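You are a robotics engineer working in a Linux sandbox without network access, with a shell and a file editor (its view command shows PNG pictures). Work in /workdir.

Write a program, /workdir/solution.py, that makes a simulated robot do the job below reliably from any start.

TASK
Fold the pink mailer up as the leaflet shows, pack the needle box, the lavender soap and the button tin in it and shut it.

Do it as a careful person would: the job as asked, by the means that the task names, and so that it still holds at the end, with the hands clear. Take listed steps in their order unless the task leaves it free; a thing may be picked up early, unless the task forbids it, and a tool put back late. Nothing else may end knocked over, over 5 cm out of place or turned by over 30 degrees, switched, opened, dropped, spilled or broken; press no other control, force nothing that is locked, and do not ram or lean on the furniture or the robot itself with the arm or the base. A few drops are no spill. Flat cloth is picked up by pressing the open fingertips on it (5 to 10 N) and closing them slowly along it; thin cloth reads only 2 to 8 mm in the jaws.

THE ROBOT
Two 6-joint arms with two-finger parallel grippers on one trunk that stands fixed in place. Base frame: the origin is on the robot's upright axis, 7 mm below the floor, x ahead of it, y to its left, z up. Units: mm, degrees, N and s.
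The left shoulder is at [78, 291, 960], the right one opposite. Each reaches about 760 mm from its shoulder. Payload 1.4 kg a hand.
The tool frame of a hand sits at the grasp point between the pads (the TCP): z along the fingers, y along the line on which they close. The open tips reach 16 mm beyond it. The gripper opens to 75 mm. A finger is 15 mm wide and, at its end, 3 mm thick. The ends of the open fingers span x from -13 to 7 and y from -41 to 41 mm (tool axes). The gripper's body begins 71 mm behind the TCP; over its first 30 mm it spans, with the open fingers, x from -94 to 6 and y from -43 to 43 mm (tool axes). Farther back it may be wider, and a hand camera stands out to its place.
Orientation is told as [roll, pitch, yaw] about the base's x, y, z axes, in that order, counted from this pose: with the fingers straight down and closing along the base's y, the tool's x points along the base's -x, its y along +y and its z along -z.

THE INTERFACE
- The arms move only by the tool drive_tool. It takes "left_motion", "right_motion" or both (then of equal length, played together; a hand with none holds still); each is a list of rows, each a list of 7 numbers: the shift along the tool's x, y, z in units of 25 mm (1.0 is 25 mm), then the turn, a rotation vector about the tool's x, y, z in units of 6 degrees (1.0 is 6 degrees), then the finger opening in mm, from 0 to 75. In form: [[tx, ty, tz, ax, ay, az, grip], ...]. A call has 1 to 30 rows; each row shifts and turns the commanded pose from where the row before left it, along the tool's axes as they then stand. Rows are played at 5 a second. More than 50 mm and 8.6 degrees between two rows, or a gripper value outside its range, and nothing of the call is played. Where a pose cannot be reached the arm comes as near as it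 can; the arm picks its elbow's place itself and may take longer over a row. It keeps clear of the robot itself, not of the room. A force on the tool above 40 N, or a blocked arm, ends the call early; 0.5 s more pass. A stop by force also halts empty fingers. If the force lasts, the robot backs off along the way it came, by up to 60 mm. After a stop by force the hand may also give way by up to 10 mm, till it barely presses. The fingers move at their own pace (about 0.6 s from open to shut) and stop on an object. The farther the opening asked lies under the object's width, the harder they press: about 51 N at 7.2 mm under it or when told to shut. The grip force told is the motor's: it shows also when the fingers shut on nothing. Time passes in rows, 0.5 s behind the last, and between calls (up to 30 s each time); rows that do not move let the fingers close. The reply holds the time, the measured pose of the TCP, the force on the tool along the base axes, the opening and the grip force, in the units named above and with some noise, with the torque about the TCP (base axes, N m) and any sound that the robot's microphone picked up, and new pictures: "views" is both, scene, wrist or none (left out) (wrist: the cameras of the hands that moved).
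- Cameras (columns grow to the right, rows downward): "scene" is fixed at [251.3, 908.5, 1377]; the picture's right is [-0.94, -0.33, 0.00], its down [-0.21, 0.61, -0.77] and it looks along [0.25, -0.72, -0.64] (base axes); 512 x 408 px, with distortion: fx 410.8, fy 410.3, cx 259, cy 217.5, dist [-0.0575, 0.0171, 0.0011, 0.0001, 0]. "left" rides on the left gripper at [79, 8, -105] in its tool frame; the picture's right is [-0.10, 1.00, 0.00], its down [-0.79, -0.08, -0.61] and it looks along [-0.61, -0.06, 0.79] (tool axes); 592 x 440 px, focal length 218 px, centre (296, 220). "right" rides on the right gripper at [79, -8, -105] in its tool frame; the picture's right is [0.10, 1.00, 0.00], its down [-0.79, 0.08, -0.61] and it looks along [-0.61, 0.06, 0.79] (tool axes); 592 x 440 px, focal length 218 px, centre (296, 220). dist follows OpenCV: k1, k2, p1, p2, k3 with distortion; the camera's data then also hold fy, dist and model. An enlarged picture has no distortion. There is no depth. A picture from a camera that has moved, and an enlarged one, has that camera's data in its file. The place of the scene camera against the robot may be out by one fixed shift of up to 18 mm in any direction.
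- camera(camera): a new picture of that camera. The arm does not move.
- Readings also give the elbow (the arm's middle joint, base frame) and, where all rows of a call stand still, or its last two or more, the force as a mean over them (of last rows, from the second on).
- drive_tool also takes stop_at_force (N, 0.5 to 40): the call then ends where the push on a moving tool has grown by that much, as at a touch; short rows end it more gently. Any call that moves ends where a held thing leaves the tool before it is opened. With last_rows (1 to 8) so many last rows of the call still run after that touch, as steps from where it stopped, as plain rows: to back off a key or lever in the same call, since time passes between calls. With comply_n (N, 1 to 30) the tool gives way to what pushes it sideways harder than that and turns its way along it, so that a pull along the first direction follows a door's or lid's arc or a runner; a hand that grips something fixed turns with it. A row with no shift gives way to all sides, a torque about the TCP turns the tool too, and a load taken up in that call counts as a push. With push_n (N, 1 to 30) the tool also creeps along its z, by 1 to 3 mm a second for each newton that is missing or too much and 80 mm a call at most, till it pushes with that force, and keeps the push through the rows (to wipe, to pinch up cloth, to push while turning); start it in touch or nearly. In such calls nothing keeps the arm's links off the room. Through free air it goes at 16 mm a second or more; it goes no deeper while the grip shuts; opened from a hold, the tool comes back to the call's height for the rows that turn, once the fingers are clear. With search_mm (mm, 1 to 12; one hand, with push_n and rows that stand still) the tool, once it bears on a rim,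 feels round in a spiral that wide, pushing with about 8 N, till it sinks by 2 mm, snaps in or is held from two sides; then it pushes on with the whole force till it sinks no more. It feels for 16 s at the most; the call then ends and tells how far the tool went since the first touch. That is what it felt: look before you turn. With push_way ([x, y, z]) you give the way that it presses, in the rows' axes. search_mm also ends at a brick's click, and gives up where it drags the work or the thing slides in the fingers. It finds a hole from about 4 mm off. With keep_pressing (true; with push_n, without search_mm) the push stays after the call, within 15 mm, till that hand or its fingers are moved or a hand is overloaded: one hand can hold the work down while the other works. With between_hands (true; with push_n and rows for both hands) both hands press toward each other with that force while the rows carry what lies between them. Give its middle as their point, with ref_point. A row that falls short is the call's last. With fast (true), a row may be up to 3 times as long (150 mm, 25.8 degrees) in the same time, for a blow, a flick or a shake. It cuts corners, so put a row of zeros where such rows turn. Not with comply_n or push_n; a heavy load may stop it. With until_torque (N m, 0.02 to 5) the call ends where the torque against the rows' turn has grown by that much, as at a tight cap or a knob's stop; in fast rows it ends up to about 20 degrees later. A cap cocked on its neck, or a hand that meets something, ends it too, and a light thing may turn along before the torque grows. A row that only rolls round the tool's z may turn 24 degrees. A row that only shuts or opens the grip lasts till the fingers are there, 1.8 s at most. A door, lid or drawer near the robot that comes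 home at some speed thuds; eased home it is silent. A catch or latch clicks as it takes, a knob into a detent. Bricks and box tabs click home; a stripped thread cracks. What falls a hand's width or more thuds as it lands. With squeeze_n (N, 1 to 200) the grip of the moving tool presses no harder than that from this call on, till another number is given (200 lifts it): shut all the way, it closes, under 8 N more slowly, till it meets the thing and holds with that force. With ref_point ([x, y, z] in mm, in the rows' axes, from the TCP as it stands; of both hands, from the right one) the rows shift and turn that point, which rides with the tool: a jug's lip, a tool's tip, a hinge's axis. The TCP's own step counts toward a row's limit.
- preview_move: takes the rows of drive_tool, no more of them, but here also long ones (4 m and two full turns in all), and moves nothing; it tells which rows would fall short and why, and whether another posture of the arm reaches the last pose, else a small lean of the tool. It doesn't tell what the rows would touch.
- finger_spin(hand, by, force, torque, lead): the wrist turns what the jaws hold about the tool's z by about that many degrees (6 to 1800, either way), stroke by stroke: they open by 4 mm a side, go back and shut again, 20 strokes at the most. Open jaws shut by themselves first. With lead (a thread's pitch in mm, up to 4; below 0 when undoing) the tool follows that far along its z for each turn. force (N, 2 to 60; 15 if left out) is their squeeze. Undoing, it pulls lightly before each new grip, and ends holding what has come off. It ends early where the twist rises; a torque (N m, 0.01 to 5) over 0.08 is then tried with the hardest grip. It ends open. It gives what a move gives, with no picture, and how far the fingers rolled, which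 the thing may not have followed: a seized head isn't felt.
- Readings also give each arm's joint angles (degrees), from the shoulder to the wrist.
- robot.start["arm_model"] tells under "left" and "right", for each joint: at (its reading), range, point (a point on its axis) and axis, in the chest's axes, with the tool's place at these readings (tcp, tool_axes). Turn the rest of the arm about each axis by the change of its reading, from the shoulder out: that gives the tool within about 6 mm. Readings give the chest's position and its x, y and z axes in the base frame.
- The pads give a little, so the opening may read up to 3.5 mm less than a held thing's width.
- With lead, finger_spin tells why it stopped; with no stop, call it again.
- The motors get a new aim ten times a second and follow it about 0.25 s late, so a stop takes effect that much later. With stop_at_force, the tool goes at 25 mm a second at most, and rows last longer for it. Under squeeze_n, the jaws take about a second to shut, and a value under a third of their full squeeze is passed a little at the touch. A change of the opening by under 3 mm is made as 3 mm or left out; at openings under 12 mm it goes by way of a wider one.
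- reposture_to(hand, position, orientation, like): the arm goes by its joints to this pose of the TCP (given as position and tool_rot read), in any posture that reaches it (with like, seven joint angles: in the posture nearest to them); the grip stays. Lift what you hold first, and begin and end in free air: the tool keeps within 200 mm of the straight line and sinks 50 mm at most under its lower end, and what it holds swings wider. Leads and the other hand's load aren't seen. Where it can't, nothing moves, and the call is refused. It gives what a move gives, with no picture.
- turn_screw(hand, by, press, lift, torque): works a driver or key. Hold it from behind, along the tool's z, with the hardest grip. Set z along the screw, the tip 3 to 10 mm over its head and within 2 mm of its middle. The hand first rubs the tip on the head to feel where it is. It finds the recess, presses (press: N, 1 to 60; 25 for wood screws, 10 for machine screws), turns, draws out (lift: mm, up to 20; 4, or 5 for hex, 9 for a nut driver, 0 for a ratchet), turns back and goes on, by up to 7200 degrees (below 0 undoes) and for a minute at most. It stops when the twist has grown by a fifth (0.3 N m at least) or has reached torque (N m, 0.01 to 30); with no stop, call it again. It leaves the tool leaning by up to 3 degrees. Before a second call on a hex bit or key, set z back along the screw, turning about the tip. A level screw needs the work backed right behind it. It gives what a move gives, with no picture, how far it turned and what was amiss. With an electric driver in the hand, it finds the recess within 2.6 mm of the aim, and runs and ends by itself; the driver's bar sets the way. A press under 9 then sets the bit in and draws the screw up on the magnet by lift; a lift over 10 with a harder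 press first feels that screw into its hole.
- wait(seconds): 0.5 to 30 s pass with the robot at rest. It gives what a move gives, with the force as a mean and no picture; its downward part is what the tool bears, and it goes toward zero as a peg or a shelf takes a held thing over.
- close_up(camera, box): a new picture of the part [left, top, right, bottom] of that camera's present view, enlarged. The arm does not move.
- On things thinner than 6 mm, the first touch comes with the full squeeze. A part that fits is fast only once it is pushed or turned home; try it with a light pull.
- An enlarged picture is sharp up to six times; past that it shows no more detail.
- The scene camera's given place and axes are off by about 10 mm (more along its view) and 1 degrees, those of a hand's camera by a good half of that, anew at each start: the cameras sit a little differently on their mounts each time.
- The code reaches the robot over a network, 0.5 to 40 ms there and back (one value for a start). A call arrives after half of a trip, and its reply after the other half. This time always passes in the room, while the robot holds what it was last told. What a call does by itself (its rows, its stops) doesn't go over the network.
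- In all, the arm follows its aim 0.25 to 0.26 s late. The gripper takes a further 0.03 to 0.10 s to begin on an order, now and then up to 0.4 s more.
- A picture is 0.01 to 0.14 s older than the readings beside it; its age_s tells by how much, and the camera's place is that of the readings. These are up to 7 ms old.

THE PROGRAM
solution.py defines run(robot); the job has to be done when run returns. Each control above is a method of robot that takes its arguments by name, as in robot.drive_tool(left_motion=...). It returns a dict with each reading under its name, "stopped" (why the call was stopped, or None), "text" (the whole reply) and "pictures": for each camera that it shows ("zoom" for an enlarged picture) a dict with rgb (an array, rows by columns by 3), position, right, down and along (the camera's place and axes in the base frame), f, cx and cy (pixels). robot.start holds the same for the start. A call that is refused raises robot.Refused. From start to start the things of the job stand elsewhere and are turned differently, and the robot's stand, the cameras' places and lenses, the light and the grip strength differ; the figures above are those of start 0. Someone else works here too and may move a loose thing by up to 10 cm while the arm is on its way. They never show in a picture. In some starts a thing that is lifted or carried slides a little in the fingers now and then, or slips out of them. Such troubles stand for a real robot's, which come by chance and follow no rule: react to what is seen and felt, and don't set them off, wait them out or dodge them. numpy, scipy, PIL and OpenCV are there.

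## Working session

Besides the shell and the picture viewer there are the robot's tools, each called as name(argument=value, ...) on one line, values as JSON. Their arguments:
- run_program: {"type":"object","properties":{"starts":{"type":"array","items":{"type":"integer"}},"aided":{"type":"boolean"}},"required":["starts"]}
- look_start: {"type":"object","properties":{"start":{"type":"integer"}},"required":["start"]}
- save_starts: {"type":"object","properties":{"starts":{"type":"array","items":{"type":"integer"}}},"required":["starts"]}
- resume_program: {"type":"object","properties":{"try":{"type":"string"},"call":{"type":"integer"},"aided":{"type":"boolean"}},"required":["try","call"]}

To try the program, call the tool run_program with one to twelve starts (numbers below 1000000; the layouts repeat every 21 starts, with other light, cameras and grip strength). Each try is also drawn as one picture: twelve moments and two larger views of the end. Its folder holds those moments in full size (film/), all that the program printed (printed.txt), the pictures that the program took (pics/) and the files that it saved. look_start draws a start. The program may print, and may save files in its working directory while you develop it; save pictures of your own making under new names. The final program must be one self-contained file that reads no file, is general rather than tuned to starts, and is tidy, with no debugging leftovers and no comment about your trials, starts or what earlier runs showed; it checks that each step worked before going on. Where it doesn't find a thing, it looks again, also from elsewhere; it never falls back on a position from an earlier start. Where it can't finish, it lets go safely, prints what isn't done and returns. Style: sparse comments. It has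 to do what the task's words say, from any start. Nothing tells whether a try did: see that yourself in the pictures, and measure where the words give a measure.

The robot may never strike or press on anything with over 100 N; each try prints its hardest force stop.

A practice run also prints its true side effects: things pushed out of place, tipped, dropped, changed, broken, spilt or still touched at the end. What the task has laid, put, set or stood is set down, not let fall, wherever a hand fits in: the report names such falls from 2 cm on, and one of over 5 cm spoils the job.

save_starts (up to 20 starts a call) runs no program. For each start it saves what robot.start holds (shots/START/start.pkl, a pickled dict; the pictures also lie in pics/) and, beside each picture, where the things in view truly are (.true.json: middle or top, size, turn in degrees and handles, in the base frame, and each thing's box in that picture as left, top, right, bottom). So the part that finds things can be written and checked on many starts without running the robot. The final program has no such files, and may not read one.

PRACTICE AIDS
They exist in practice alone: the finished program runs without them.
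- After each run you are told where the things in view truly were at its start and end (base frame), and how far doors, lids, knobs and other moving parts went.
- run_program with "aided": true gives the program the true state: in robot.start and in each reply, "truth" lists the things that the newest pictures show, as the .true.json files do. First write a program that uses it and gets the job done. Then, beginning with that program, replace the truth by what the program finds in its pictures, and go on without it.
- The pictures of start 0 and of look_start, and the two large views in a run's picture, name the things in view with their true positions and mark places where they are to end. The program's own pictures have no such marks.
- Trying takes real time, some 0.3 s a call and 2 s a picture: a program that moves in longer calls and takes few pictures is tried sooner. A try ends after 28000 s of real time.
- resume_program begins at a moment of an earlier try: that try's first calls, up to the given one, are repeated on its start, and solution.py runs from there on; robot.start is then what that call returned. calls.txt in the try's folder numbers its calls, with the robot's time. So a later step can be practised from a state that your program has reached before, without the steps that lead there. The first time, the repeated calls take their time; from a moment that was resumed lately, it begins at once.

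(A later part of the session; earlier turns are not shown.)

```bash
cd /workdir && cat > /tmp/g.py <<'EOF'
exec(open('/workdir/exp/feas.py').read())
E={(k,s):80 for s in(-1,1) for k in('front ear','back ear')}
f1={**WALLS,**E,('inner',1):27}
print(JOINT_LOW,JOINT_HIGH)
for yaw in -90,-105:
    H=job_at((400,20,yaw),f1);s,h=recipe_of(H,'raise_side',1)(H.mailer);explain(H,s[0],H.rig.right)
EOF
OMP_NUM_THREADS=1 python3 /tmp/g.py
```

```text
[-148.  -88.    2.  -88.  -88. -118.] [148. 118. 175.  88.  88. 118.]
right 2
   [254. -33.  38.] z [-0.5  0.3 -0.8] x [-0.2 -0.9 -0.3] [ -8.  20. 137.   4.  34.   5.]
   [221. -18.  22.] z [-0.5  0.3 -0.8] x [-0.2 -0.9 -0.3] [ -1.  26. 135.  -4.  32.  12.]
   [205. -18.  40.] z [-0.5  0.3 -0.8] x [-0.2 -0.9 -0.3] [  2.  22. 135.  -2.  31.  15.]
   [192. -18.  47.] z [-0.3  0.3 -0.9] x [-0.1 -0.9 -0.3] [ 14.  17. 131.   8.  10.  19.]
   [177. -18.  50.] z [ 0.   0.3 -0.9] x [ 0.  -0.9 -0.3] [ 26.  21. 122.  20. -10.  24.]
   [163. -18.  48.] z [ 0.3  0.3 -0.9] x [ 0.1 -0.9 -0.3] [ 36.  31. 108.  35. -27.  31.]
   [151. -18.  84.] z [ 0.3  0.3 -0.9] x [ 0.1 -0.9 -0.3] [ 38.  29. 102.  44. -28.  33.]
   [125. -18. 112.] z [ 0.3  0.3 -0.9] x [ 0.1 -0.9 -0.3] [ 41.  31.  93.  54. -28.  37.]
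   [ 89. -18. 124.] z [ 0.3  0.3 -0.9] x [ 0.1 -0.9 -0.3] [ 45.  36.  81.  62. -29.  41.]
   [127. -18. 107.] z [ 0.4  0.3 -0.9] x [ 0.1 -0.9 -0.3] [ 42.  34.  90.  57. -32.  38.]
   [127. -18. 107.] z [ 0.4  0.3 -0.9] x [ 0.1 -0.9 -0.3] [ 42.  34.  90.  57. -32.  38.]
   [109. -33. 145.] z [ 0.4  0.3 -0.9] x [ 0.1 -0.9 -0.3] [ 46.  33.  83.  67. -31.  42.]
right 43
   [256. -14.  39.] z [-0.6 -0.1 -0.8] x [ 0.  -1.   0.1] [ -7.  25. 129.  26.  34.   6.]
   [221. -18.  22.] z [-0.6 -0.1 -0.8] x [ 0.  -1.   0.1] [  0.  29. 130.  17.  34.  15.]
   [205. -18.  40.] z [-0.6 -0.  -0.8] x [ 0. -1.  0.] [  3.  21. 135.  12.  32.  22.]
   [192. -18.  47.] z [-0.3  0.1 -1. ] x [-0.  -1.  -0.1] [ 16.  17. 130.  20.  11.  33.]
   [177. -18.  50.] z [ 0.   0.1 -1. ] x [ 0.  -1.  -0.1] [ 26.  25. 115.  37.  -4.  41.]
   [163. -18.  48.] z [ 0.3  0.1 -0.9] x [ 0.  -1.  -0.1] [ 34.  39.  95.  57. -16.  50.]
   [151. -18.  84.] z [ 0.3  0.1 -0.9] x [ 0.  -1.  -0.1] [ 36.  38.  88.  67. -16.  52.]
   [125. -18. 112.] z [ 0.3  0.2 -0.9] x [ 0.1 -1.  -0.2] [ 40.  38.  81.  72. -20.  55.]
   [ 89. -18. 124.] z [ 0.3  0.3 -0.9] x [ 0.1 -1.  -0.2] [ 44.  43.  70.  78. -23.  59.]
   [127. -18. 107.] z [ 0.4  0.3 -0.9] x [ 0.1 -1.  -0.2] [ 43.  40.  81.  73. -26.  57.]
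   [127. -18. 107.] z [ 0.4  0.3 -0.9] x [ 0.1 -1.  -0.2] [ 43.  40.  81.  73. -26.  57.]
   [108. -30. 146.] z [ 0.4  0.3 -0.9] x [ 0.1 -1.  -0.2] [ 45.  41.  70.  84. -25.  60.]
```

resume_program(try="104_start13", call=399, aided=true)

```text
start 13: the program ran to its end; ended at 1301 s after 141 calls; force stops 1, the hardest at 45 N; side effects: none; picture: runs/111_start13/film.png
truly, at the start (base frame, mm): pink mailer middle [427.0, 121.0, 751.0], turned -63.0 degrees; needle box middle [382.0, -280.0, 765.0], turned 104.0 degrees; pink mailer inside top [430.0, 123.0, 752.0], turned -63.0 degrees; lavender soap middle [289.0, -296.0, 766.0], turned 95.0 degrees; button tin middle [476.0, -264.0, 766.0], turned 100.0 degrees; narrow cream board middle [382.0, -280.0, 753.0], turned 100.0 degrees; pink mailer front wall middle [344.0, 79.0, 751.0], turned to 0.0 degrees (shut 90.0, open 0.0); pink mailer right front ear middle [398.0, -28.0, 751.0], turned to -0.0 degrees (shut 90.0, open 0.0); pink mailer left front ear middle [291.0, 187.0, 751.0], turned to -0.0 degrees (shut 90.0, open 0.0); pink mailer right outer wall middle [487.0, 0.0, 751.0], turned to -0.0 degrees (shut 90.0, open 0.0); pink mailer left outer wall middle [366.0, 241.0, 751.0], turned to -0.0 degrees (shut 90.0, open 0.0); pink mailer right wall top middle [505.0, -36.0, 751.0], turned to 0.0 degrees (shut 90.0, open 0.0); pink mailer right inner wall middle [522.0, -71.0, 751.0], turned to 0.0 degrees (shut 90.0, open 0.0); pink mailer left wall top middle [348.0, 277.0, 751.0], turned to 0.0 degrees (shut 90.0, open 0.0); pink mailer back wall middle [510.0, 162.0, 751.0], turned to -0.0 degrees (shut 90.0, open 0.0); pink mailer left inner wall middle [331.0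, 312.0, 751.0], turned to 0.0 degrees (shut 90.0, open 0.0)
truly, at the end (base frame, mm): pink mailer middle [382.0, 19.0, 751.0], turned -85.0 degrees; needle box middle [382.0, -280.0, 765.0], turned 104.0 degrees; pink mailer inside top [386.0, 20.0, 752.0], turned -85.0 degrees; lavender soap middle [289.0, -296.0, 766.0], turned 95.0 degrees; button tin middle [476.0, -264.0, 766.0], turned 100.0 degrees; pink mailer left wall top middle [373.0, 114.0, 824.0], turned to 80.5 degrees (shut 90.0, open 0.0); pink mailer right inner wall middle [391.0, -72.0, 788.0], turned to 90.0 degrees (shut 90.0, open 0.0); pink mailer right outer wall middle [392.0, -79.0, 787.0], turned to 89.6 degrees (shut 90.0, open 0.0); pink mailer right back ear middle [423.0, -72.0, 786.0], turned to 89.5 degrees (shut 90.0, open 0.0); pink mailer right front ear middle [360.0, -78.0, 786.0], turned to 89.5 degrees (shut 90.0, open 0.0); pink mailer left inner wall middle [374.0, 110.0, 789.0], turned to 98.9 degrees (shut 90.0, open 0.0); pink mailer left outer wall middle [373.0, 117.0, 787.0], turned to 89.7 degrees (shut 90.0, open 0.0); pink mailer back wall middle [439.0, 25.0, 787.0], turned to 89.1 degrees (shut 90.0, open 0.0); pink mailer front wall middle [325.0, 14.0, 787.0], turned to 88.9 degrees (shut 90.0, open 0.0); pink mailer right wall top middle [391.0, -75.0, 824.0], turned to 89.5 degrees (shut 90.0, open 0.0); pink mailer left back ear middle [405.0, 117.0, 786.0], turned to 89.5 degrees (shut 90.0, open 0.0)
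truly, parts that move: pink mailer front wall turns from 90 (shut) to 0 (open) degrees: 0 at the start, 0 to 92.4 on the way, 88.9 at the end; pink mailer right front ear turns from 90 (shut) to 0 (open) degrees: -0 at the start, -0 to 90 on the way, 89.5 at the end; pink mailer left front ear turns from 90 (shut) to 0 (open) degrees: -0 at the start, -0 to 90 on the way, 89.5 at the end; pink mailer right outer wall turns from 90 (shut) to 0 (open) degrees: -0 at the start, -0 to 90.3 on the way, 89.6 at the end; pink mailer left outer wall turns from 90 (shut) to 0 (open) degrees: -0 at the start, -0 to 90.3 on the way, 89.7 at the end; pink mailer right wall top turns from 90 (shut) to 0 (open) degrees: 0 at the start, 0 to 90.5 on the way, 89.5 at the end; pink mailer right inner wall turns from 90 (shut) to 0 (open) degrees: 0 at the start, 0 to 135.5 on the way, 90 at the end; pink mailer left wall top turns from 90 (shut) to 0 (open) degrees: 0 at the start, -1.3 to 81.5 on the way, 80.5 at the end
   ## STOP 140 stopped in row 4 (left hand): the force on the tool passed its limit at 45 N (the readings are from after the stop); the commanded pose is now the measured one
GAVE UP stopped in row 4 (left hand): the force on the tool passed its limit at 45 N (the readings are from after the stop); the commanded pose is now the measured one
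```

```bash
cd /workdir && grep -v '^      \[' runs/111_start13/log.txt | cut -c1-150
```

```text
plan 14 right 404 .down r 77.2,19.6,62.6 e -1,-5,3 F 4,-4,4 w47.4 | 388,74 -88  | f 91.6 b 68.2 oti 90.3 12.5 97.6
406 .ease l -99.9,-28.7,42.1 e -5,-7,-5 F -1,4,3 w2.6 | 388,72 -87  | f 87.9 b 68.2 oti 89.9 12.4 104.6
410 .down r 75.8,23.0,53.4 e -4,-2,3 F 5,-4,2 w38.9 | 388,77 -86  | f ? b 91.4 oti 87.9 9.8 123.1
412 .down r 71.9,24.0,43.8 e -6,-1,4 F 1,-2,5 w44.4 | 388,77 -86  | f ? b 91.4 oti 88.5 9.7 125.5
414 .down r 71.6,25.6,31.6 e -3,1,5 F -0,0,5 w50.3 | 388,77 -86  | f ? b 91.3 oti 88.7 10.0 128.3
416 .down r 79.2,16.9,18.1 e -16,-9,6 F -4,-2,20 w50.0 | 388,77 -86  | f ? b 91.3 oti 89.4 9.3 135.5
418 .17 r 91.7,20.6,15.8 e -3,-5,3 F -0,-3,21 w16.6 | 388,77 -86  | f ? b 91.2 oti 89.7 70.1 106.1
420 .ease l -99.9,19.1,40.3 e -5,-3,-6 F -3,-5,1 w2.6 | 388,77 -86  | f ? b 86.4 oti 89.7 70.0 106.2
422 .shut r 92.4,20.9,21.3 e 1,0,-2 F -4,4,0 w8.9 | 387,74 -86  | f ? b 85.9 oti 90.3 62.2 117.5
424 .p22/0 r 94.3,20.0,16.7 e -1,-6,4 F -0,-9,26 w8.9 | 387,74 -86  | f ? b 85.9 oti 90.3 62.5 117.3
426 .p26/0 r 95.7,18.0,11.8 e 1,-8,-1 F 0,-9,29 w8.9 | 387,74 -85  | f ? b 85.9 oti 90.2 62.8 117.0
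428 .p28/3 r 96.1,16.6,14.1 e 1,-13,-1 F -8,3,29 w8.9 | 386,75 -85 1 | f ? b 85.8 oti 90.1 63.9 115.9
430 .p30/6 r 97.2,14.5,14.2 e 2,-18,-5 F -8,3,31 w8.9 | 386,74 -85 3 | f ? b 85.8 oti 90.1 65.3 114.6
432 .p30/9 r 97.4,13.9,17.1 e 2,-21,-5 F -8,-0,34 w8.9 | 386,74 -85 5 | f ? b 85.8 oti 90.0 67.0 112.9
434 .p27/12 r 97.6,13.7,19.3 e 3,-24,-7 F -7,-1,34 w8.9 | 386,74 -85 6 | f ? b 85.8 oti 89.9 69.1 110.9
436 .p24/15 r 97.3,13.4,22.8 e 2,-27,-7 F -5,-3,35 w8.9 | 386,74 -85 9 | f ? b 85.9 oti 89.9 71.8 108.3
   ## 38 heard: click, click
439 .end r 91.4,33.9,31.9 e -4,-6,2 F -1,-4,15 w16.6 | 385,74 -84 1 | f ? b 91.0 oti 89.6 90.5 89.8
== 446 [401, 67, 751] y-77 lid=-42 fe-=82 be-=81 fe+=90 be+=90 o+=90 t+=90 i+=90
plan 9 left == 460 [402, 67, 751] y-77 front=88 i-=36 ~ tuck=5(-1)
   best pose [395  20 -85] 14 1
   shift [395.  20. -85.] 1 left
466 slid l -11.6,-81.0,43.0 e -2,-4,-4 F -6,-2,1 w2.2 | 382,24 -84  | f 88.7 b 90.7 oti 0.1 -0.3 ?
== 473 [386, 19, 751] y-85  ~ tuck=5(-1)
plan 13 left       [ 92. -22.  75.] z [-0.7  0.2 -0.6] x [-0.3 -1.  -0. ] [ 13.  26. 126.  -0.  43.  35.] -1
479 .hold r 96.6,-26.7,70.4 e 5,-5,-5 F 2,1,22 w0.0 | 386,19 -85  | f 89.0 b 90.7 oti 0.1 -0.3 35.6
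481 g1.00 l -217.9,-23.2,25.1 e 1,-5,-3 F -1,-0,2 w39.2 | 386,19 -85  | f 89.0 b ? oti 0.1 -0.3 35.6
483 g1.00 l -204.6,-22.3,40.2 e 0,-4,-1 F -1,1,-3 w2.2 | 385,19 -85  | f 89.0 b ? oti 2.3 4.2 48.8
485 g1.00 l -191.0,-21.7,46.9 e 1,-4,-1 F -1,1,-2 w2.2 | 385,19 -85  | f 89.0 b ? oti 2.4 7.5 63.8
487 g0.77 l -178.4,-21.7,45.7 e -1,-4,-5 F -2,-2,1 w2.2 | 385,19 -85  | f 89.0 b ? oti -0.0 9.9 81.5
489 g0.66 l -165.0,-21.7,43.3 e -2,-4,-4 F -4,-2,3 w2.2 | 385,19 -85  | f 89.0 b ? oti -0.0 9.0 100.4
491 g0.30 l -155.7,-21.2,78.4 e -4,-3,-6 F -2,0,-3 w2.2 | 385,19 -85  | f 89.0 b ? oti 26.1 7.5 77.2
493 g0.53 l -129.6,-20.7,107.6 e -4,-3,-4 F -5,-4,-1 w2.2 | 385,19 -85  | f 88.7 b ? oti 54.7 3.4 53.5
495 g0.50 l -87.3,-20.6,122.1 e 2,-3,-2 F -6,-2,0 w2.2 | 385,20 -84  | f 88.7 b ? oti 86.9 -1.3 25.5
497 g0.50 l -129.8,-22.9,105.5 e -3,-5,-1 F 5,4,-0 w2.2 | 385,20 -84  | f 88.7 b ? oti 53.0 2.3 60.3
499 g0.50 l -129.4,-21.4,105.1 e -3,-3,-1 F 4,5,-0 w40.0 | 385,20 -84  | f 88.7 b ? oti 47.5 2.0 54.4
501 g0.50 l -104.4,-26.3,144.1 e 4,-1,-3 F -3,-1,-1 w40.0 | 385,20 -84  | f 88.7 b ? oti ? 1.4 49.8
== 507 [385, 20, 751] y-84 be-=84 o-=40 i-=50
plan 17 left       [25.  -5.   1.4] z [-0.5  0.  -0.9] x [ 0.9  0.  -0.5] [ 35.  41. 102.  22.  26. -57.] -1
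511 .hold r 31.1,-5.4,3.0 e 6,-0,2 F 1,0,21 w0.0 | 385,20 -84  | f 88.7 b 89.1 oti 39.4 1.4 49.8
513 .down l -79.8,16.7,53.6 e -2,-8,-6 F -2,-4,2 w48.1 | 385,20 -84  | f 88.7 b 89.1 oti 90.3 10.4 109.1
515 .down l -79.8,16.8,46.2 e -0,-8,-5 F -6,-3,3 w38.9 | 385,20 -84  | f 88.7 b 89.1 oti 90.3 10.2 126.6
517 .down l -77.9,18.0,36.1 e -0,-7,-3 F -1,-1,4 w44.8 | 385,20 -84  | f 88.8 b 89.1 oti 90.3 8.6 130.1
519 .down l -77.8,18.7,21.4 e -3,-6,-5 F -1,-1,4 w48.5 | 385,20 -84  | f 88.8 b 89.1 oti 88.9 8.1 134.0
521 .down l -85.9,17.7,16.7 e 9,-8,4 F -1,-4,29 w51.4 | 385,20 -84  | f 88.8 b 89.1 oti 88.9 10.8 131.7
523 .17 l -95.4,22.5,15.5 e -0,-3,3 F -1,-3,28 w21.5 | 385,20 -84  | f 88.8 b 89.1 oti 90.1 79.8 88.4
   ## STOP 125 stopped in row 4 (left hand): the held thing left the tool; the commanded pose is now the measured one
526 .shut l -98.5,19.2,19.9 e -3,-3,-3 F -0,0,-0 w8.5 | 385,20 -84  | f 88.8 b 89.1 oti 90.2 68.3 111.7
528 .p22/0 l -100.8,16.8,14.6 e -6,-9,2 F -4,-14,30 w8.9 | 385,20 -84  | f 88.8 b 89.1 oti 90.3 68.8 111.2
530 .p20/0 l -100.7,17.0,14.5 e -6,-9,2 F -4,-13,30 w8.9 | 385,20 -84  | f 88.8 b 89.1 oti 90.3 69.3 110.7
532 .p19/3 l -101.0,16.6,17.6 e -6,-13,2 F 1,-1,29 w8.5 | 385,20 -84  | f 88.8 b 89.1 oti 90.0 69.9 110.2
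534 .p23/6 l -101.9,14.7,16.0 e -7,-18,-3 F 5,1,32 w8.5 | 385,20 -84 1 | f 88.8 b 89.1 oti 89.9 71.0 109.1
536 .p22/9 l -102.7,14.5,18.0 e -8,-21,-4 F 5,-2,35 w8.5 | 385,20 -84 3 | f 88.8 b 89.1 oti 89.9 72.6 107.6
538 .p19/12 l -102.0,14.2,20.8 e -7,-24,-5 F 3,-5,36 w8.5 | 385,20 -84 5 | f 88.8 b 89.1 oti 89.8 75.2 105.0
   ## 140 heard: click, click
   ## STOP 140 stopped in row 4 (left hand): the force on the tool passed its limit at 45 N (the readings are from after the stop); the commanded pose
GAVE UP stopped in row 4 (left hand): the force on the tool passed its limit at 45 N (the readings are from after the stop); the commanded pose is now
```

```bash
cd /workdir; for r in 098 099 100 101 102 103; do echo == $r; cat runs/${r}_start*/log.txt | grep oti | sed -e 's/|.*| f/| f/' | cut -c1-130 | tail -n +5 | head -16; done
```

```text
== 098
456 .down r 80.1,30.1,35.1 e -4,5,8 F -1,2,2 w34 | f ? b 91.3 oti 90.3 14.2 134.2
458 .down r 86.4,25.3,17.5 e -9,-1,5 F 3,-2,14 w24 | f ? b 91.2 oti 90.4 38.5 129.2
461 .squeeze r 89.8,25.9,16.4 e -5,0,4 F -1,2,12 w9 | f ? b 91.2 oti 90.4 59.2 120.4
463 .soft r 89.9,25.5,15.9 e -5,-0,4 F -1,1,16 w9 | f ? b 91.2 oti 90.4 59.4 120.2
466 .ease l -98.1,17.5,37.6 e -3,-5,-9 F -3,-5,-1 w2 | f ? b 91.1 oti 90.3 60.3 119.4
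468 .palm r 95.2,21.5,10.6 e 0,-4,-2 F 2,-2,27 w9 | f ? b 91.0 oti 90.3 60.6 119.0
470 .g13 r 95.1,23.0,11.4 e 0,-3,-1 F 1,-2,26 w13 | f ? b 90.8 oti 89.8 69.6 107.6
475 .front l -102.1,-26.4,44.3 e -7,-8,1 F -3,-5,16 w2 | f 91.1 b 90.6 oti 89.7 81.8 98.6
477 .squeeze r 91.4,27.7,15.5 e -4,2,3 F -0,1,11 w9 | f 91.1 b 90.6 oti 89.7 81.8 98.6
479 .soft r 91.4,27.2,14.8 e -4,1,2 F -2,4,14 w9 | f 91.1 b 90.6 oti 89.7 81.8 98.6
482 .ease l -101.8,-28.3,46.0 e -7,-6,-1 F -2,4,3 w3 | f 88.1 b 90.6 oti 89.8 81.8 98.6
484 .palm r 94.9,23.5,10.5 e -0,-2,-2 F 0,-1,24 w9 | f 88.0 b 90.6 oti 89.8 81.8 98.5
== 099
457 .down r 80.8,29.2,34.7 e -3,4,7 F -1,3,1 w33 | f ? b 91.3 oti 90.3 14.2 134.8
459 .down r 90.0,27.1,16.8 e -5,1,4 F 3,-2,13 w11 | f ? b 91.2 oti 90.4 52.6 123.8
461 .open r 91.3,27.4,14.5 e -4,2,2 F 1,-1,22 w14 | f ? b 91.1 oti 89.7 69.9 106.1
464 .ease l -98.8,19.0,41.2 e -4,-3,-6 F -2,-3,3 w3 | f ? b 85.7 oti 89.7 70.0 106.0
466 .shut r 92.6,25.5,12.6 e -2,-0,0 F 2,-3,26 w12 | f ? b 85.7 oti 90.3 69.1 107.1
468 .open r 92.7,25.3,12.6 e -2,-1,0 F 2,-3,25 w12 | f ? b 85.7 oti 90.3 69.0 107.4
472 .front l -99.7,-23.8,42.8 e -5,-6,-1 F -4,-4,16 w2 | f 91.2 b 82.1 oti 89.7 69.9 106.6
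474 .open r 90.9,28.6,14.8 e -4,3,2 F 0,-1,22 w15 | f 91.2 b 82.1 oti 89.7 70.0 106.4
477 .ease l -100.0,-25.6,44.5 e -5,-4,-2 F -2,4,3 w3 | f 88.0 b 82.1 oti 89.7 70.2 106.3
479 .shut r 94.0,26.2,12.5 e -1,0,0 F 3,-3,25 w9 | f 87.8 b 82.2 oti 90.3 70.0 110.1
481 .open r 93.2,26.5,11.7 e -2,1,-1 F -0,-2,25 w14 | f 87.8 b 82.7 oti 89.7 80.3 99.1
== 100
457 .down r 81.6,29.0,33.9 e -2,4,6 F -1,3,1 w32 | f ? b 91.3 oti 90.3 12.8 137.3
459 .down r 87.9,26.9,17.7 e -7,1,5 F 3,-2,13 w17 | f ? b 91.2 oti 90.4 45.2 126.1
461 .open r 91.0,27.3,14.6 e -4,1,2 F 1,-2,22 w14 | f ? b 91.1 oti 89.7 70.3 105.3
464 .ease l -99.4,17.6,40.6 e -4,-4,-6 F -2,-3,3 w3 | f ? b 85.2 oti 89.7 70.4 105.2
466 .shut r 94.0,25.6,12.6 e -1,-0,0 F 3,-3,26 w10 | f ? b 85.2 oti 90.4 68.7 110.2
468 .open r 90.9,29.3,16.4 e -4,3,4 F 0,-2,16 w14 | f ? b 85.1 oti 89.9 69.5 109.4
471 .front l -99.4,-23.6,41.7 e -4,-5,-2 F -2,-3,15 w2 | f 91.1 b 82.2 oti 89.9 69.3 109.4
473 .open r 91.5,27.6,14.1 e -4,2,2 F -1,-0,22 w14 | f 91.1 b 82.2 oti 89.9 69.5 109.2
476 .ease l -99.7,-25.4,43.8 e -5,-3,-3 F -1,4,3 w2 | f 87.4 b 82.2 oti 89.9 69.6 109.1
478 .shut r 94.6,25.7,12.1 e -0,-0,-0 F 2,-3,25 w9 | f 87.3 b 82.3 oti 90.3 70.9 109.2
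480 .open r 90.4,30.1,16.7 e -5,4,4 F 0,-2,16 w14 | f 87.3 b 82.3 oti 89.9 69.6 109.2
483 .back l -100.3,17.7,40.5 e -5,-1,-3 F -2,3,11 w2 | f ? b 91.1 oti 89.9 69.4 109.3
485 .open r 91.7,28.2,14.1 e -3,2,2 F 1,-0,22 w14 | f ? b 91.1 oti 89.9 69.6 109.1
488 .ease l -99.2,22.0,44.1 e -4,-0,-3 F -3,-3,4 w2 | f ? b 86.4 oti 89.9 69.6 109.0
490 .shut r 94.6,26.5,12.6 e -0,1,0 F 2,-4,25 w9 | f ? b 86.3 oti 90.3 70.4 109.6
492 .open r 91.5,30.8,16.9 e -3,5,5 F -1,-2,15 w14 | f ? b 86.3 oti 90.1 69.3 109.3
== 101
458 .down r 81.5,29.8,36.5 e -2,5,9 F -2,2,2 w33.5 | f ? b 91.3 oti 90.3 14.8 132.6
460 .down r 88.9,28.2,17.8 e -6,2,5 F 3,0,12 w15.6 | f ? b 91.2 oti 90.4 46.2 126.0
462 .open r 91.3,27.8,14.4 e -4,2,2 F -0,-1,22 w14.0 | f ? b 91.1 oti 89.7 70.3 105.2
465 .ease l -98.4,20.5,41.3 e -3,-2,-5 F -2,-3,2 w2.3 | f ? b 85.9 oti 89.7 70.4 105.2
467 .shut r 90.4,31.1,18.2 e -5,5,6 F 0,1,10 w12.9 | f ? b 85.8 oti 90.2 69.2 107.0
469 .palm r 93.7,24.8,10.5 e -1,-1,-2 F 2,-3,26 w12.5 | f ? b 85.9 oti 90.3 69.1 107.2
471 .open r 91.0,29.8,16.8 e -4,4,4 F -0,2,14 w12.5 | f ? b 85.8 oti 90.3 68.9 107.5
474 .front l -100.3,-24.4,42.2 e -5,-6,-1 F -4,-4,16 w2.7 | f 91.1 b 82.0 oti 90.1 69.7 105.8
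476 .open r 90.0,28.2,14.5 e -5,2,2 F 3,-1,22 w13.3 | f 91.1 b 82.0 oti 90.1 69.7 106.1
479 .ease l -101.1,-26.2,44.2 e -6,-4,-3 F -2,4,3 w2.7 | f 87.4 b 82.0 oti 90.1 69.5 106.3
481 .shut r 89.4,31.3,18.3 e -6,5,6 F 1,-2,10 w12.9 | f 87.4 b 82.0 oti 90.2 69.2 106.8
483 .palm r 92.9,25.8,11.8 e -2,-0,-1 F 2,-3,25 w12.9 | f 87.4 b 82.0 oti 90.2 69.2 106.9
485 .open r 90.0,30.5,16.5 e -5,5,4 F 2,-2,16 w12.9 | f 87.4 b 82.0 oti 90.2 69.1 107.1
488 .back l -99.9,15.8,39.0 e -5,-2,-5 F -0,4,12 w2.3 | f ? b 91.1 oti 90.2 68.9 107.7
490 .open r 91.5,27.8,14.0 e -4,2,2 F -0,1,21 w12.5 | f ? b 91.1 oti 90.2 68.9 107.7
493 .ease l -99.1,20.5,43.2 e -4,-2,-4 F -3,-4,4 w2.3 | f ? b 86.0 oti 90.3 68.9 107.8
== 102
458 .down r 80.9,28.3,33.7 e -3,3,6 F -1,2,1 w32.8 | f ? b 91.3 oti 90.3 13.9 135.8
460 .down r 88.5,27.1,17.9 e -6,1,6 F 3,-2,14 w17.2 | f ? b 91.2 oti 90.4 44.5 126.6
462 .open r 92.4,26.1,12.8 e -3,0,0 F -0,-2,26 w16.8 | f ? b 91.1 oti 89.5 72.7 100.4
465 .ease l -99.0,18.6,39.8 e -4,-3,-7 F -3,-4,1 w2.3 | f ? b 88.5 oti 89.5 73.3 99.7
467 .roll r 91.3,26.3,13.6 e -14,0,0 F 4,-5,24 w18.3 | f ? b 88.3 oti 90.4 70.7 103.1
473 .front l -99.9,-23.0,42.5 e -5,-5,-1 F -3,-5,14 w2.3 | f 91.1 b 82.1 oti 89.4 74.2 98.1
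475 .open r 91.0,26.5,13.1 e -4,1,1 F -3,2,23 w17.2 | f 91.1 b 82.1 oti 89.4 74.4 97.8
478 .ease l -100.3,-24.8,43.9 e -5,-3,-3 F -1,5,1 w2.7 | f 88.8 b 82.1 oti 89.4 74.6 97.6
480 .roll r 89.2,27.7,13.1 e -18,2,-0 F 2,-2,24 w21.4 | f 88.5 b 82.2 oti 90.5 73.8 97.2
486 .back l -101.6,18.0,39.8 e -7,-0,-4 F -1,4,11 w2.3 | f ? b 91.1 oti 89.5 73.8 98.8
488 .open r 90.5,27.4,13.4 e -5,2,1 F -4,3,22 w16.4 | f ? b 91.1 oti 89.4 73.9 98.7
491 .ease l -100.4,21.9,43.1 e -5,-0,-4 F -3,-5,3 w2.3 | f ? b 86.7 oti 89.4 74.0 98.6
493 .roll r 90.2,27.8,13.9 e -19,2,-0 F 5,-6,25 w19.1 | f ? b 86.5 oti 90.4 70.7 103.0
499 .front l -100.3,-25.6,42.0 e -5,-7,-2 F -4,-3,15 w2.3 | f 91.1 b 82.0 oti 89.6 72.0 101.9
501 .open r 90.3,27.0,13.5 e -5,1,1 F -2,2,22 w15.6 | f 91.1 b 82.0 oti 89.5 72.2 101.7
504 .ease l -100.9,-26.0,43.2 e -6,-4,-4 F -1,4,1 w2.7 | f 89.2 b 82.0 oti 89.5 72.2 101.6
== 103
458 .down r 81.4,30.6,36.5 e -2,6,9 F -1,2,2 w33.5 | f ? b 91.3 oti 90.3 15.1 132.4
460 .down r 87.7,29.2,18.8 e -7,3,6 F 3,-2,13 w19.1 | f ? b 91.2 oti 90.4 41.7 127.9
462 .open r 89.3,29.4,17.3 e -6,3,5 F 1,-2,20 w16.8 | f ? b 91.2 oti 90.1 51.8 120.1
465 .ease l -98.5,18.3,40.9 e -4,-4,-6 F -3,-4,1 w2.3 | f ? b 86.1 oti 89.5 73.0 100.2
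467 .light r 90.8,31.1,20.9 e -4,5,-0 F -4,6,-2 w16.8 | f ? b 85.8 oti 89.7 62.1 110.4
469 .shut r 93.3,30.0,20.6 e -2,4,-1 F -3,4,0 w9.0 | f ? b 85.8 oti 90.3 61.7 118.0
471 .palm r 97.4,23.6,8.0 e 2,-2,-4 F -1,-2,27 w9.4 | f ? b 85.8 oti 89.8 74.6 105.6
```

```bash
cd /workdir && cat > /tmp/e.py <<'EOF'
exec(open('/workdir/exp/ed.py').read())
P='src/70_job.py'
between(P,"        second = self.mailer.rolled(-side)","    def ease(",'''        second = self.mailer.rolled(-side)
        arm, path = self.prepare(recipe, vec(410, 40, -88), 26)
        sprung, self.mailer = self.mailer.folded(side_folds(side, (52, 36, 74))), path[4]['shape']
        try:
            self.go_down(arm, *path[1:5])
            if not second:
                self.ease('front')
                self.change_clasp('back', -side)
            for point in path[5:-1]:
                self.go_down(arm, point)
            self.press_home(arm, path[-1], None if second else -side)
        finally:
            self.mailer = sprung
            self.rig.move(arm, dict(push=arm.push / 2, rows=2), dict(grip=min(arm.width + 16, 75), rows=4), dict(push=0 * Z, rows=3),
                          dict(at=vec(*arm.aim[0][:2], self.table.height + 100), spot=0 * Z, step=15))
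        self.look(path[-1]['shape'].latched())

    def go_down(self, arm, *path):
        self.rig.move(arm, *path, squeeze_n=7)
        self.note(arm, '.down')  # DEBUG
        aside, _, above = (arm.tip - arm.aim[0]) @ self.mailer.axes
        if abs(aside) > 22 or above > 16:
            raise Trouble('an inner wall does not go down')

    def change_clasp(self, wall, side):
        self.mailer = self.mailer.folded({'front': 87, 'back': 83 if wall == 'front' else self.mailer['back']})
        self.change_hold(clasp(self.mailer, wall, side))

''')
between(P,"    def press_tabs","    def find(",'''    def bear_down(self, arm, force):
        """Press with the palm till the motors feel about some force."""
        for _ in range(6):
            more = np.clip(force - np.linalg.norm(arm.felt), -8, 8)
            if abs(more) > 1.5:
                self.rig.move(arm, dict(push=arm.push - 0.7 * more * Z, spot=PALM_EDGE, rows=2))

    def press_home(self, arm, palm, open_side):
        """Under the palm's load the closing fingers slide a side's tabs over their slots; as they open, the tabs click home."""
        home = self.rig.clicks + 2
        for tried, wall in enumerate(('back', 'front', 'back')):
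            if open_side:
                if tried:
                    self.bear_down(arm, 18)
                    self.change_clasp(wall, open_side)
                self.ease(wall)
            if not tried:
                self.rig.move(arm, dict(palm, push=-14 * Z, grip=arm.grip), dict(grip=15, rows=7), squeeze_n=200)
                self.note(arm, '.15')  # DEBUG
                self.go_down(arm, {})
            for force in 29, 32, 33:
                self.bear_down(arm, force)
                self.note(arm, f'.b{force}')  # DEBUG
                self.rig.move(arm, dict(grip=0, rows=5), squeeze_n=200)
                self.note(arm, '.shut')  # DEBUG
                self.rig.move(arm, dict(grip=14, rows=7))
                self.note(arm, '.open')  # DEBUG
                if self.rig.clicks >= home:
                    return

''')
EOF
python3 /tmp/e.py && cat > exp/cur.py <<'EOF'
@logged
def run(robot):
    H=resume(robot,'104_start13/399');precise(1);loud('roll_side')
    H.roll_side(1);H.start_side(-1);precise(-1);H.raise_side(-1);H.roll_side(-1)
EOF
./build.sh exp/cur.py; grep -n "roll_side\|^== " runs/104_start{4,5,19}/log.txt | grep -B1 roll_side | cut -c1-140
```

```text
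runs/104_start4/log.txt:26:== 270 [422, 168, 751] y-95 front=85
runs/104_start4/log.txt:32:>> roll_side 1 plan 14 right    ## STOP 365 stopped in row 20 (right hand): the held thing left the tool; the com
runs/104_start4/log.txt:45:== 398 front=88 be-=81
runs/104_start4/log.txt:48:>> roll_side -1 plan 23 left 432 .down l -81,25,89 e -3,-0,29 F -12,-13,23 w47.4 [424, 170, 751] y-97 fe-=90 be-=
runs/104_start4/log.txt:50:== 440 [425, 168, 751] y-97 fe-=85 be-=84 o-=50 t-=2 i-=32 ~ fe-=93(85) i-=3(-2)
runs/104_start4/log.txt:51:>> roll_side -1    best pose [380   5 -90] 15 4
--
runs/104_start5/log.txt:18:== 192 [424, 118, 740] y-116 front=83
runs/104_start5/log.txt:28:>> roll_side 1 plan 22 right 369 .down r 70,22,66 e -8,-3,6 F 6,-1,5 w48.8 [428, 126, 740] y-116 front=92 back=70
runs/104_start5/log.txt:60:== 452 [418, 122, 740] y-113 front=89 lid=-42
runs/104_start5/log.txt:63:>> roll_side -1 plan 20 left 489 .down l -77,22,61 e 0,-3,1 F -2,3,2 w47.8 fe-=90 be-=90 o-=90 t-=12 i-=102
--
runs/104_start19/log.txt:28:== 246 [407, 92, 752] y-118 lid=20
runs/104_start19/log.txt:38:>> roll_side 1    best pose [410  35 -90] 14 1
--
runs/104_start19/log.txt:65:== 495 [401, 44, 751] y-88 be-=81
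runs/104_start19/log.txt:68:>> roll_side -1 plan 17 left 532 .down l -72,29,71 e 6,4,11 F -1,-2,3 w48.0 [410, 35, 751] y-90 back=88 fe-=90 b
```

resume_program(try="104_start13", call=399, aided=true)

```text
start 13: the program ran to its end; ended at 1100 s after 28 calls; force stops 1, the hardest at 40 N; side effects: swap box left back ear is still touched; picture: runs/112_start13/film.png
truly, at the start (base frame, mm): pink mailer middle [427.0, 121.0, 751.0], turned -63.0 degrees; needle box middle [382.0, -280.0, 765.0], turned 104.0 degrees; pink mailer inside top [430.0, 123.0, 752.0], turned -63.0 degrees; lavender soap middle [289.0, -296.0, 766.0], turned 95.0 degrees; button tin middle [476.0, -264.0, 766.0], turned 100.0 degrees; narrow cream board middle [382.0, -280.0, 753.0], turned 100.0 degrees; pink mailer front wall middle [344.0, 79.0, 751.0], turned to 0.0 degrees (shut 90.0, open 0.0); pink mailer right front ear middle [398.0, -28.0, 751.0], turned to -0.0 degrees (shut 90.0, open 0.0); pink mailer left front ear middle [291.0, 187.0, 751.0], turned to -0.0 degrees (shut 90.0, open 0.0); pink mailer right outer wall middle [487.0, 0.0, 751.0], turned to -0.0 degrees (shut 90.0, open 0.0); pink mailer left outer wall middle [366.0, 241.0, 751.0], turned to -0.0 degrees (shut 90.0, open 0.0); pink mailer right wall top middle [505.0, -36.0, 751.0], turned to 0.0 degrees (shut 90.0, open 0.0); pink mailer right inner wall middle [522.0, -71.0, 751.0], turned to 0.0 degrees (shut 90.0, open 0.0); pink mailer left wall top middle [348.0, 277.0, 751.0], turned to 0.0 degrees (shut 90.0, open 0.0); pink mailer back wall middle [510.0, 162.0, 751.0], turned to -0.0 degrees (shut 90.0, open 0.0); pink mailer left inner wall middle [331.0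, 312.0, 751.0], turned to 0.0 degrees (shut 90.0, open 0.0)
truly, at the end (base frame, mm): pink mailer middle [387.0, 73.0, 751.0], turned -85.0 degrees; needle box middle [382.0, -280.0, 765.0], turned 104.0 degrees; pink mailer inside top [391.0, 73.0, 752.0], turned -85.0 degrees; lavender soap middle [289.0, -296.0, 766.0], turned 95.0 degrees; button tin middle [476.0, -264.0, 766.0], turned 100.0 degrees; pink mailer left back ear middle [412.0, 170.0, 788.0], turned to 91.9 degrees (shut 90.0, open 0.0); pink mailer right inner wall middle [397.0, -35.0, 823.0], turned to 76.5 degrees (shut 90.0, open 0.0); pink mailer left front ear middle [344.0, 168.0, 787.0], turned to 81.6 degrees (shut 90.0, open 0.0); pink mailer right wall top middle [400.0, -70.0, 812.0], turned to 38.9 degrees (shut 90.0, open 0.0); pink mailer right back ear middle [430.0, -21.0, 788.0], turned to 83.5 degrees (shut 90.0, open 0.0); pink mailer left outer wall middle [374.0, 207.0, 751.0], turned to 0.3 degrees (shut 90.0, open 0.0); pink mailer right outer wall middle [398.0, -48.0, 780.0], turned to 51.9 degrees (shut 90.0, open 0.0); pink mailer right front ear middle [362.0, -28.0, 787.0], turned to 83.6 degrees (shut 90.0, open 0.0); pink mailer right lid wing middle [495.0, -32.0, 864.0], turned to 0.6 degrees (shut 90.0, open 0.0); pink mailer left wall top middle [371.0, 247.0, 751.0], turned to 0.1 degrees (shut 90.0, open 0.0); pink mailer left lid wing middle [474.0, 195.0, 864.0], turned to 1.2 degrees (shut 90.0, open 0.0)
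truly, parts that move: pink mailer front wall turns from 90 (shut) to 0 (open) degrees: 0 at the start, 0 to 92.4 on the way, 87.9 at the end; pink mailer right front ear turns from 90 (shut) to 0 (open) degrees: -0 at the start, -0 to 90 on the way, 83.6 at the end; pink mailer left front ear turns from 90 (shut) to 0 (open) degrees: -0 at the start, -0 to 88.6 on the way, 81.6 at the end; pink mailer right outer wall turns from 90 (shut) to 0 (open) degrees: -0 at the start, -0 to 90.3 on the way, 51.9 at the end; pink mailer left outer wall turns from 90 (shut) to 0 (open) degrees: -0 at the start, -0 to 0.3 on the way, 0.3 at the end; pink mailer right wall top turns from 90 (shut) to 0 (open) degrees: 0 at the start, 0 to 70.6 on the way, 38.9 at the end; pink mailer right inner wall turns from 90 (shut) to 0 (open) degrees: 0 at the start, 0 to 129.8 on the way, 76.5 at the end; pink mailer left wall top turns from 90 (shut) to 0 (open) degrees: 0 at the start, 0 to 0.2 on the way, 0.1 at the end
   ## STOP 27 stopped in row 1 (right hand): the force on the tool passed its limit at 40 N (the readings are from after the stop); the commanded pose is now the measured one
GAVE UP stopped in row 1 (right hand): the force on the tool passed its limit at 40 N (the readings are from after the stop); the commanded pose is now the measured one
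```

```bash
cd /workdir && grep -v '^      \[' runs/112_start13/log.txt | cut -c1-150
```

```text
plan 14 right 404 .down r 75.8,19.9,63.7 e -2,-5,4 F 4,-7,5 w47.4 | 386,76 -88  | f 91.7 b 68.1 oti 90.3 12.3 96.0
406 .ease l -99.7,-31.3,41.3 e -5,-9,-5 F -0,4,2 w2.6 | 386,72 -87  | f 88.8 b 68.1 oti 90.0 12.0 104.2
410 .down r 76.5,23.3,53.9 e -3,-2,3 F 5,-5,2 w38.1 | 386,76 -85  | f ? b 91.4 oti 87.6 9.8 123.8
412 .down r 73.1,24.8,42.7 e -5,-0,3 F 1,-1,6 w42.9 | 386,76 -85  | f ? b 91.3 oti 88.5 9.6 127.6
414 .down r 72.1,26.2,32.1 e -3,1,6 F -1,-0,4 w50.0 | 386,76 -85  | f ? b 91.3 oti 88.5 9.8 128.7
416 .ease l -99.3,18.4,39.9 e -4,-4,-7 F -4,-3,1 w2.6 | 386,76 -86  | f ? b 86.1 oti 88.3 9.8 129.8
418 .15 r 92.2,19.3,14.9 e -3,-7,3 F 0,-2,16 w14.8 | 386,75 -86  | f ? b 86.0 oti 89.6 70.4 105.0
420 .down r 92.2,19.3,14.9 e -3,-7,3 F -0,-1,15 w14.8 | 386,75 -86  | f ? b 86.0 oti 89.6 70.4 105.0
425 .b29 r 96.0,15.2,7.5 e 1,-11,-5 F 1,-2,29 w15.2 | 386,75 -86  | f ? b 86.0 oti 89.6 70.6 104.9
   ## STOP 27 stopped in row 1 (right hand): the force on the tool passed its limit at 40 N (the readings are from after the stop); the commanded pose
GAVE UP stopped in row 1 (right hand): the force on the tool passed its limit at 40 N (the readings are from after the stop); the commanded pose is no
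```

```bash
cd /workdir && cat > /tmp/e.py <<'EOF'
exec(open('/workdir/exp/ed.py').read())
P='src/70_job.py'
between(P,"    def bear_down","    def find(",'''    def bear_down(self, arm, palm, force):
        """Press with the palm till the motors feel about some force."""
        for _ in range(6):
            more = np.clip(force - np.linalg.norm(arm.felt), -12, 12)
            if abs(more) > 1.5:
                self.rig.move(arm, dict(palm, push=arm.push - 0.7 * more * Z, spot=PALM_EDGE, rows=2))

    def press_tabs(self, arm, palm, force):
        """Under the palm's load the closing fingers slide a side's tabs over their slots; as they open, the tabs sink home."""
        with contextlib.suppress(Trouble):
            self.bear_down(arm, palm, force)
            self.note(arm, f'.b{force}')  # DEBUG
            self.rig.move(arm, dict(grip=0, rows=6), squeeze_n=force + 4)
            self.note(arm, '.shut')  # DEBUG
            self.bear_down(arm, palm, force + 4)
            self.rig.move(arm, dict(grip=palm['grip'], rows=7))
            self.note(arm, '.open')  # DEBUG

    def press_home(self, arm, palm, open_side):
        """Press a side till it clicks; an open side's ears set the walls upright meanwhile."""
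        home = self.rig.clicks + 2
        if open_side:
            self.ease('back')
        self.go_down(arm, dict(palm, push=-14 * Z, grip=arm.grip), dict(grip=palm['grip'], rows=7), squeeze=25)
        for wall in None, 'front', 'back':
            if open_side and wall:
                self.bear_down(arm, palm, 16)
                self.change_clasp(wall, open_side)
                self.ease(wall)
            for force in 23, 26, 29:
                self.press_tabs(arm, palm, force)
                if self.rig.clicks >= home:
                    return

''')
sub(P,"""    def go_down(self, arm, *path):
        self.rig.move(arm, *path, squeeze_n=7)""","""    def go_down(self, arm, *path, squeeze=7):
        self.rig.move(arm, *path, squeeze_n=squeeze)""")
sub(P,"self.rig.move(arm, dict(palm, push=arm.push - 0.7 * more * Z, spot=PALM_EDGE, rows=2))","self.rig.move(arm, dict(palm, push=arm.push - 0.7 * more * Z, spot=PALM_EDGE, grip=arm.grip, rows=2))")
sub('src/55_strokes.py',"hug=True, grip=0, push","hug=True, grip=14, push")
EOF
python3 /tmp/e.py && ./build.sh exp/cur.py
```

```text
(no output)
```

resume_program(try="104_start13", call=399, aided=true)

```text
start 13: the program ran to its end; ended at 1321 s after 174 calls; force stops 0; side effects: none; picture: runs/113_start13/film.png
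truly, at the start (base frame, mm): pink mailer middle [427.0, 121.0, 751.0], turned -63.0 degrees; needle box middle [382.0, -280.0, 765.0], turned 104.0 degrees; pink mailer inside top [430.0, 123.0, 752.0], turned -63.0 degrees; lavender soap middle [289.0, -296.0, 766.0], turned 95.0 degrees; button tin middle [476.0, -264.0, 766.0], turned 100.0 degrees; narrow cream board middle [382.0, -280.0, 753.0], turned 100.0 degrees; pink mailer front wall middle [344.0, 79.0, 751.0], turned to 0.0 degrees (shut 90.0, open 0.0); pink mailer right front ear middle [398.0, -28.0, 751.0], turned to -0.0 degrees (shut 90.0, open 0.0); pink mailer left front ear middle [291.0, 187.0, 751.0], turned to -0.0 degrees (shut 90.0, open 0.0); pink mailer right outer wall middle [487.0, 0.0, 751.0], turned to -0.0 degrees (shut 90.0, open 0.0); pink mailer left outer wall middle [366.0, 241.0, 751.0], turned to -0.0 degrees (shut 90.0, open 0.0); pink mailer right wall top middle [505.0, -36.0, 751.0], turned to 0.0 degrees (shut 90.0, open 0.0); pink mailer right inner wall middle [522.0, -71.0, 751.0], turned to 0.0 degrees (shut 90.0, open 0.0); pink mailer left wall top middle [348.0, 277.0, 751.0], turned to 0.0 degrees (shut 90.0, open 0.0); pink mailer back wall middle [510.0, 162.0, 751.0], turned to -0.0 degrees (shut 90.0, open 0.0); pink mailer left inner wall middle [331.0, 312.0, 751.0], turned to 0.0 degrees (shut 90.0, open 0.0)
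truly, at the end (base frame, mm): pink mailer middle [387.0, 70.0, 751.0], turned -83.0 degrees; needle box middle [382.0, -280.0, 765.0], turned 104.0 degrees; pink mailer inside top [391.0, 70.0, 752.0], turned -83.0 degrees; lavender soap middle [289.0, -296.0, 766.0], turned 95.0 degrees; button tin middle [476.0, -264.0, 766.0], turned 100.0 degrees; pink mailer left lid wing middle [466.0, 194.0, 866.0], turned to 1.2 degrees (shut 90.0, open 0.0); pink mailer left wall top middle [376.0, 164.0, 824.0], turned to 90.9 degrees (shut 90.0, open 0.0); pink mailer right wall top middle [398.0, -25.0, 823.0], turned to 93.7 degrees (shut 90.0, open 0.0); pink mailer right lid wing middle [492.0, -33.0, 866.0], turned to 0.6 degrees (shut 90.0, open 0.0); pink mailer left outer wall middle [376.0, 168.0, 787.0], turned to 89.6 degrees (shut 90.0, open 0.0); pink mailer left inner wall middle [377.0, 160.0, 788.0], turned to 88.6 degrees (shut 90.0, open 0.0); pink mailer right front ear middle [366.0, -28.0, 786.0], turned to 89.5 degrees (shut 90.0, open 0.0); pink mailer right outer wall middle [398.0, -28.0, 787.0], turned to 89.6 degrees (shut 90.0, open 0.0); pink mailer right inner wall middle [398.0, -21.0, 787.0], turned to 85.7 degrees (shut 90.0, open 0.0); pink mailer right back ear middle [430.0, -21.0, 786.0], turned to 89.5 degrees (shut 90.0, open 0.0); pink mailer lid middle [480.0, 80.0, 866.0], turned to -38.3 degrees (shut 90.0, open 0.0)
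truly, parts that move: pink mailer front wall turns from 90 (shut) to 0 (open) degrees: 0 at the start, 0 to 92.4 on the way, 89 at the end; pink mailer right front ear turns from 90 (shut) to 0 (open) degrees: -0 at the start, -0 to 90 on the way, 89.5 at the end; pink mailer left front ear turns from 90 (shut) to 0 (open) degrees: -0 at the start, -0 to 90.5 on the way, 89.5 at the end; pink mailer right outer wall turns from 90 (shut) to 0 (open) degrees: -0 at the start, -0 to 90.3 on the way, 89.6 at the end; pink mailer left outer wall turns from 90 (shut) to 0 (open) degrees: -0 at the start, -0 to 90.4 on the way, 89.6 at the end; pink mailer right wall top turns from 90 (shut) to 0 (open) degrees: 0 at the start, 0 to 94.9 on the way, 93.7 at the end; pink mailer right inner wall turns from 90 (shut) to 0 (open) degrees: 0 at the start, 0 to 130 on the way, 85.7 at the end; pink mailer left wall top turns from 90 (shut) to 0 (open) degrees: 0 at the start, 0 to 90.9 on the way, 90.9 at the end
== 573 [387, 70, 751] y-83 fe-=90 be-=90 o-=90 t-=91 i-=89
DONE
```

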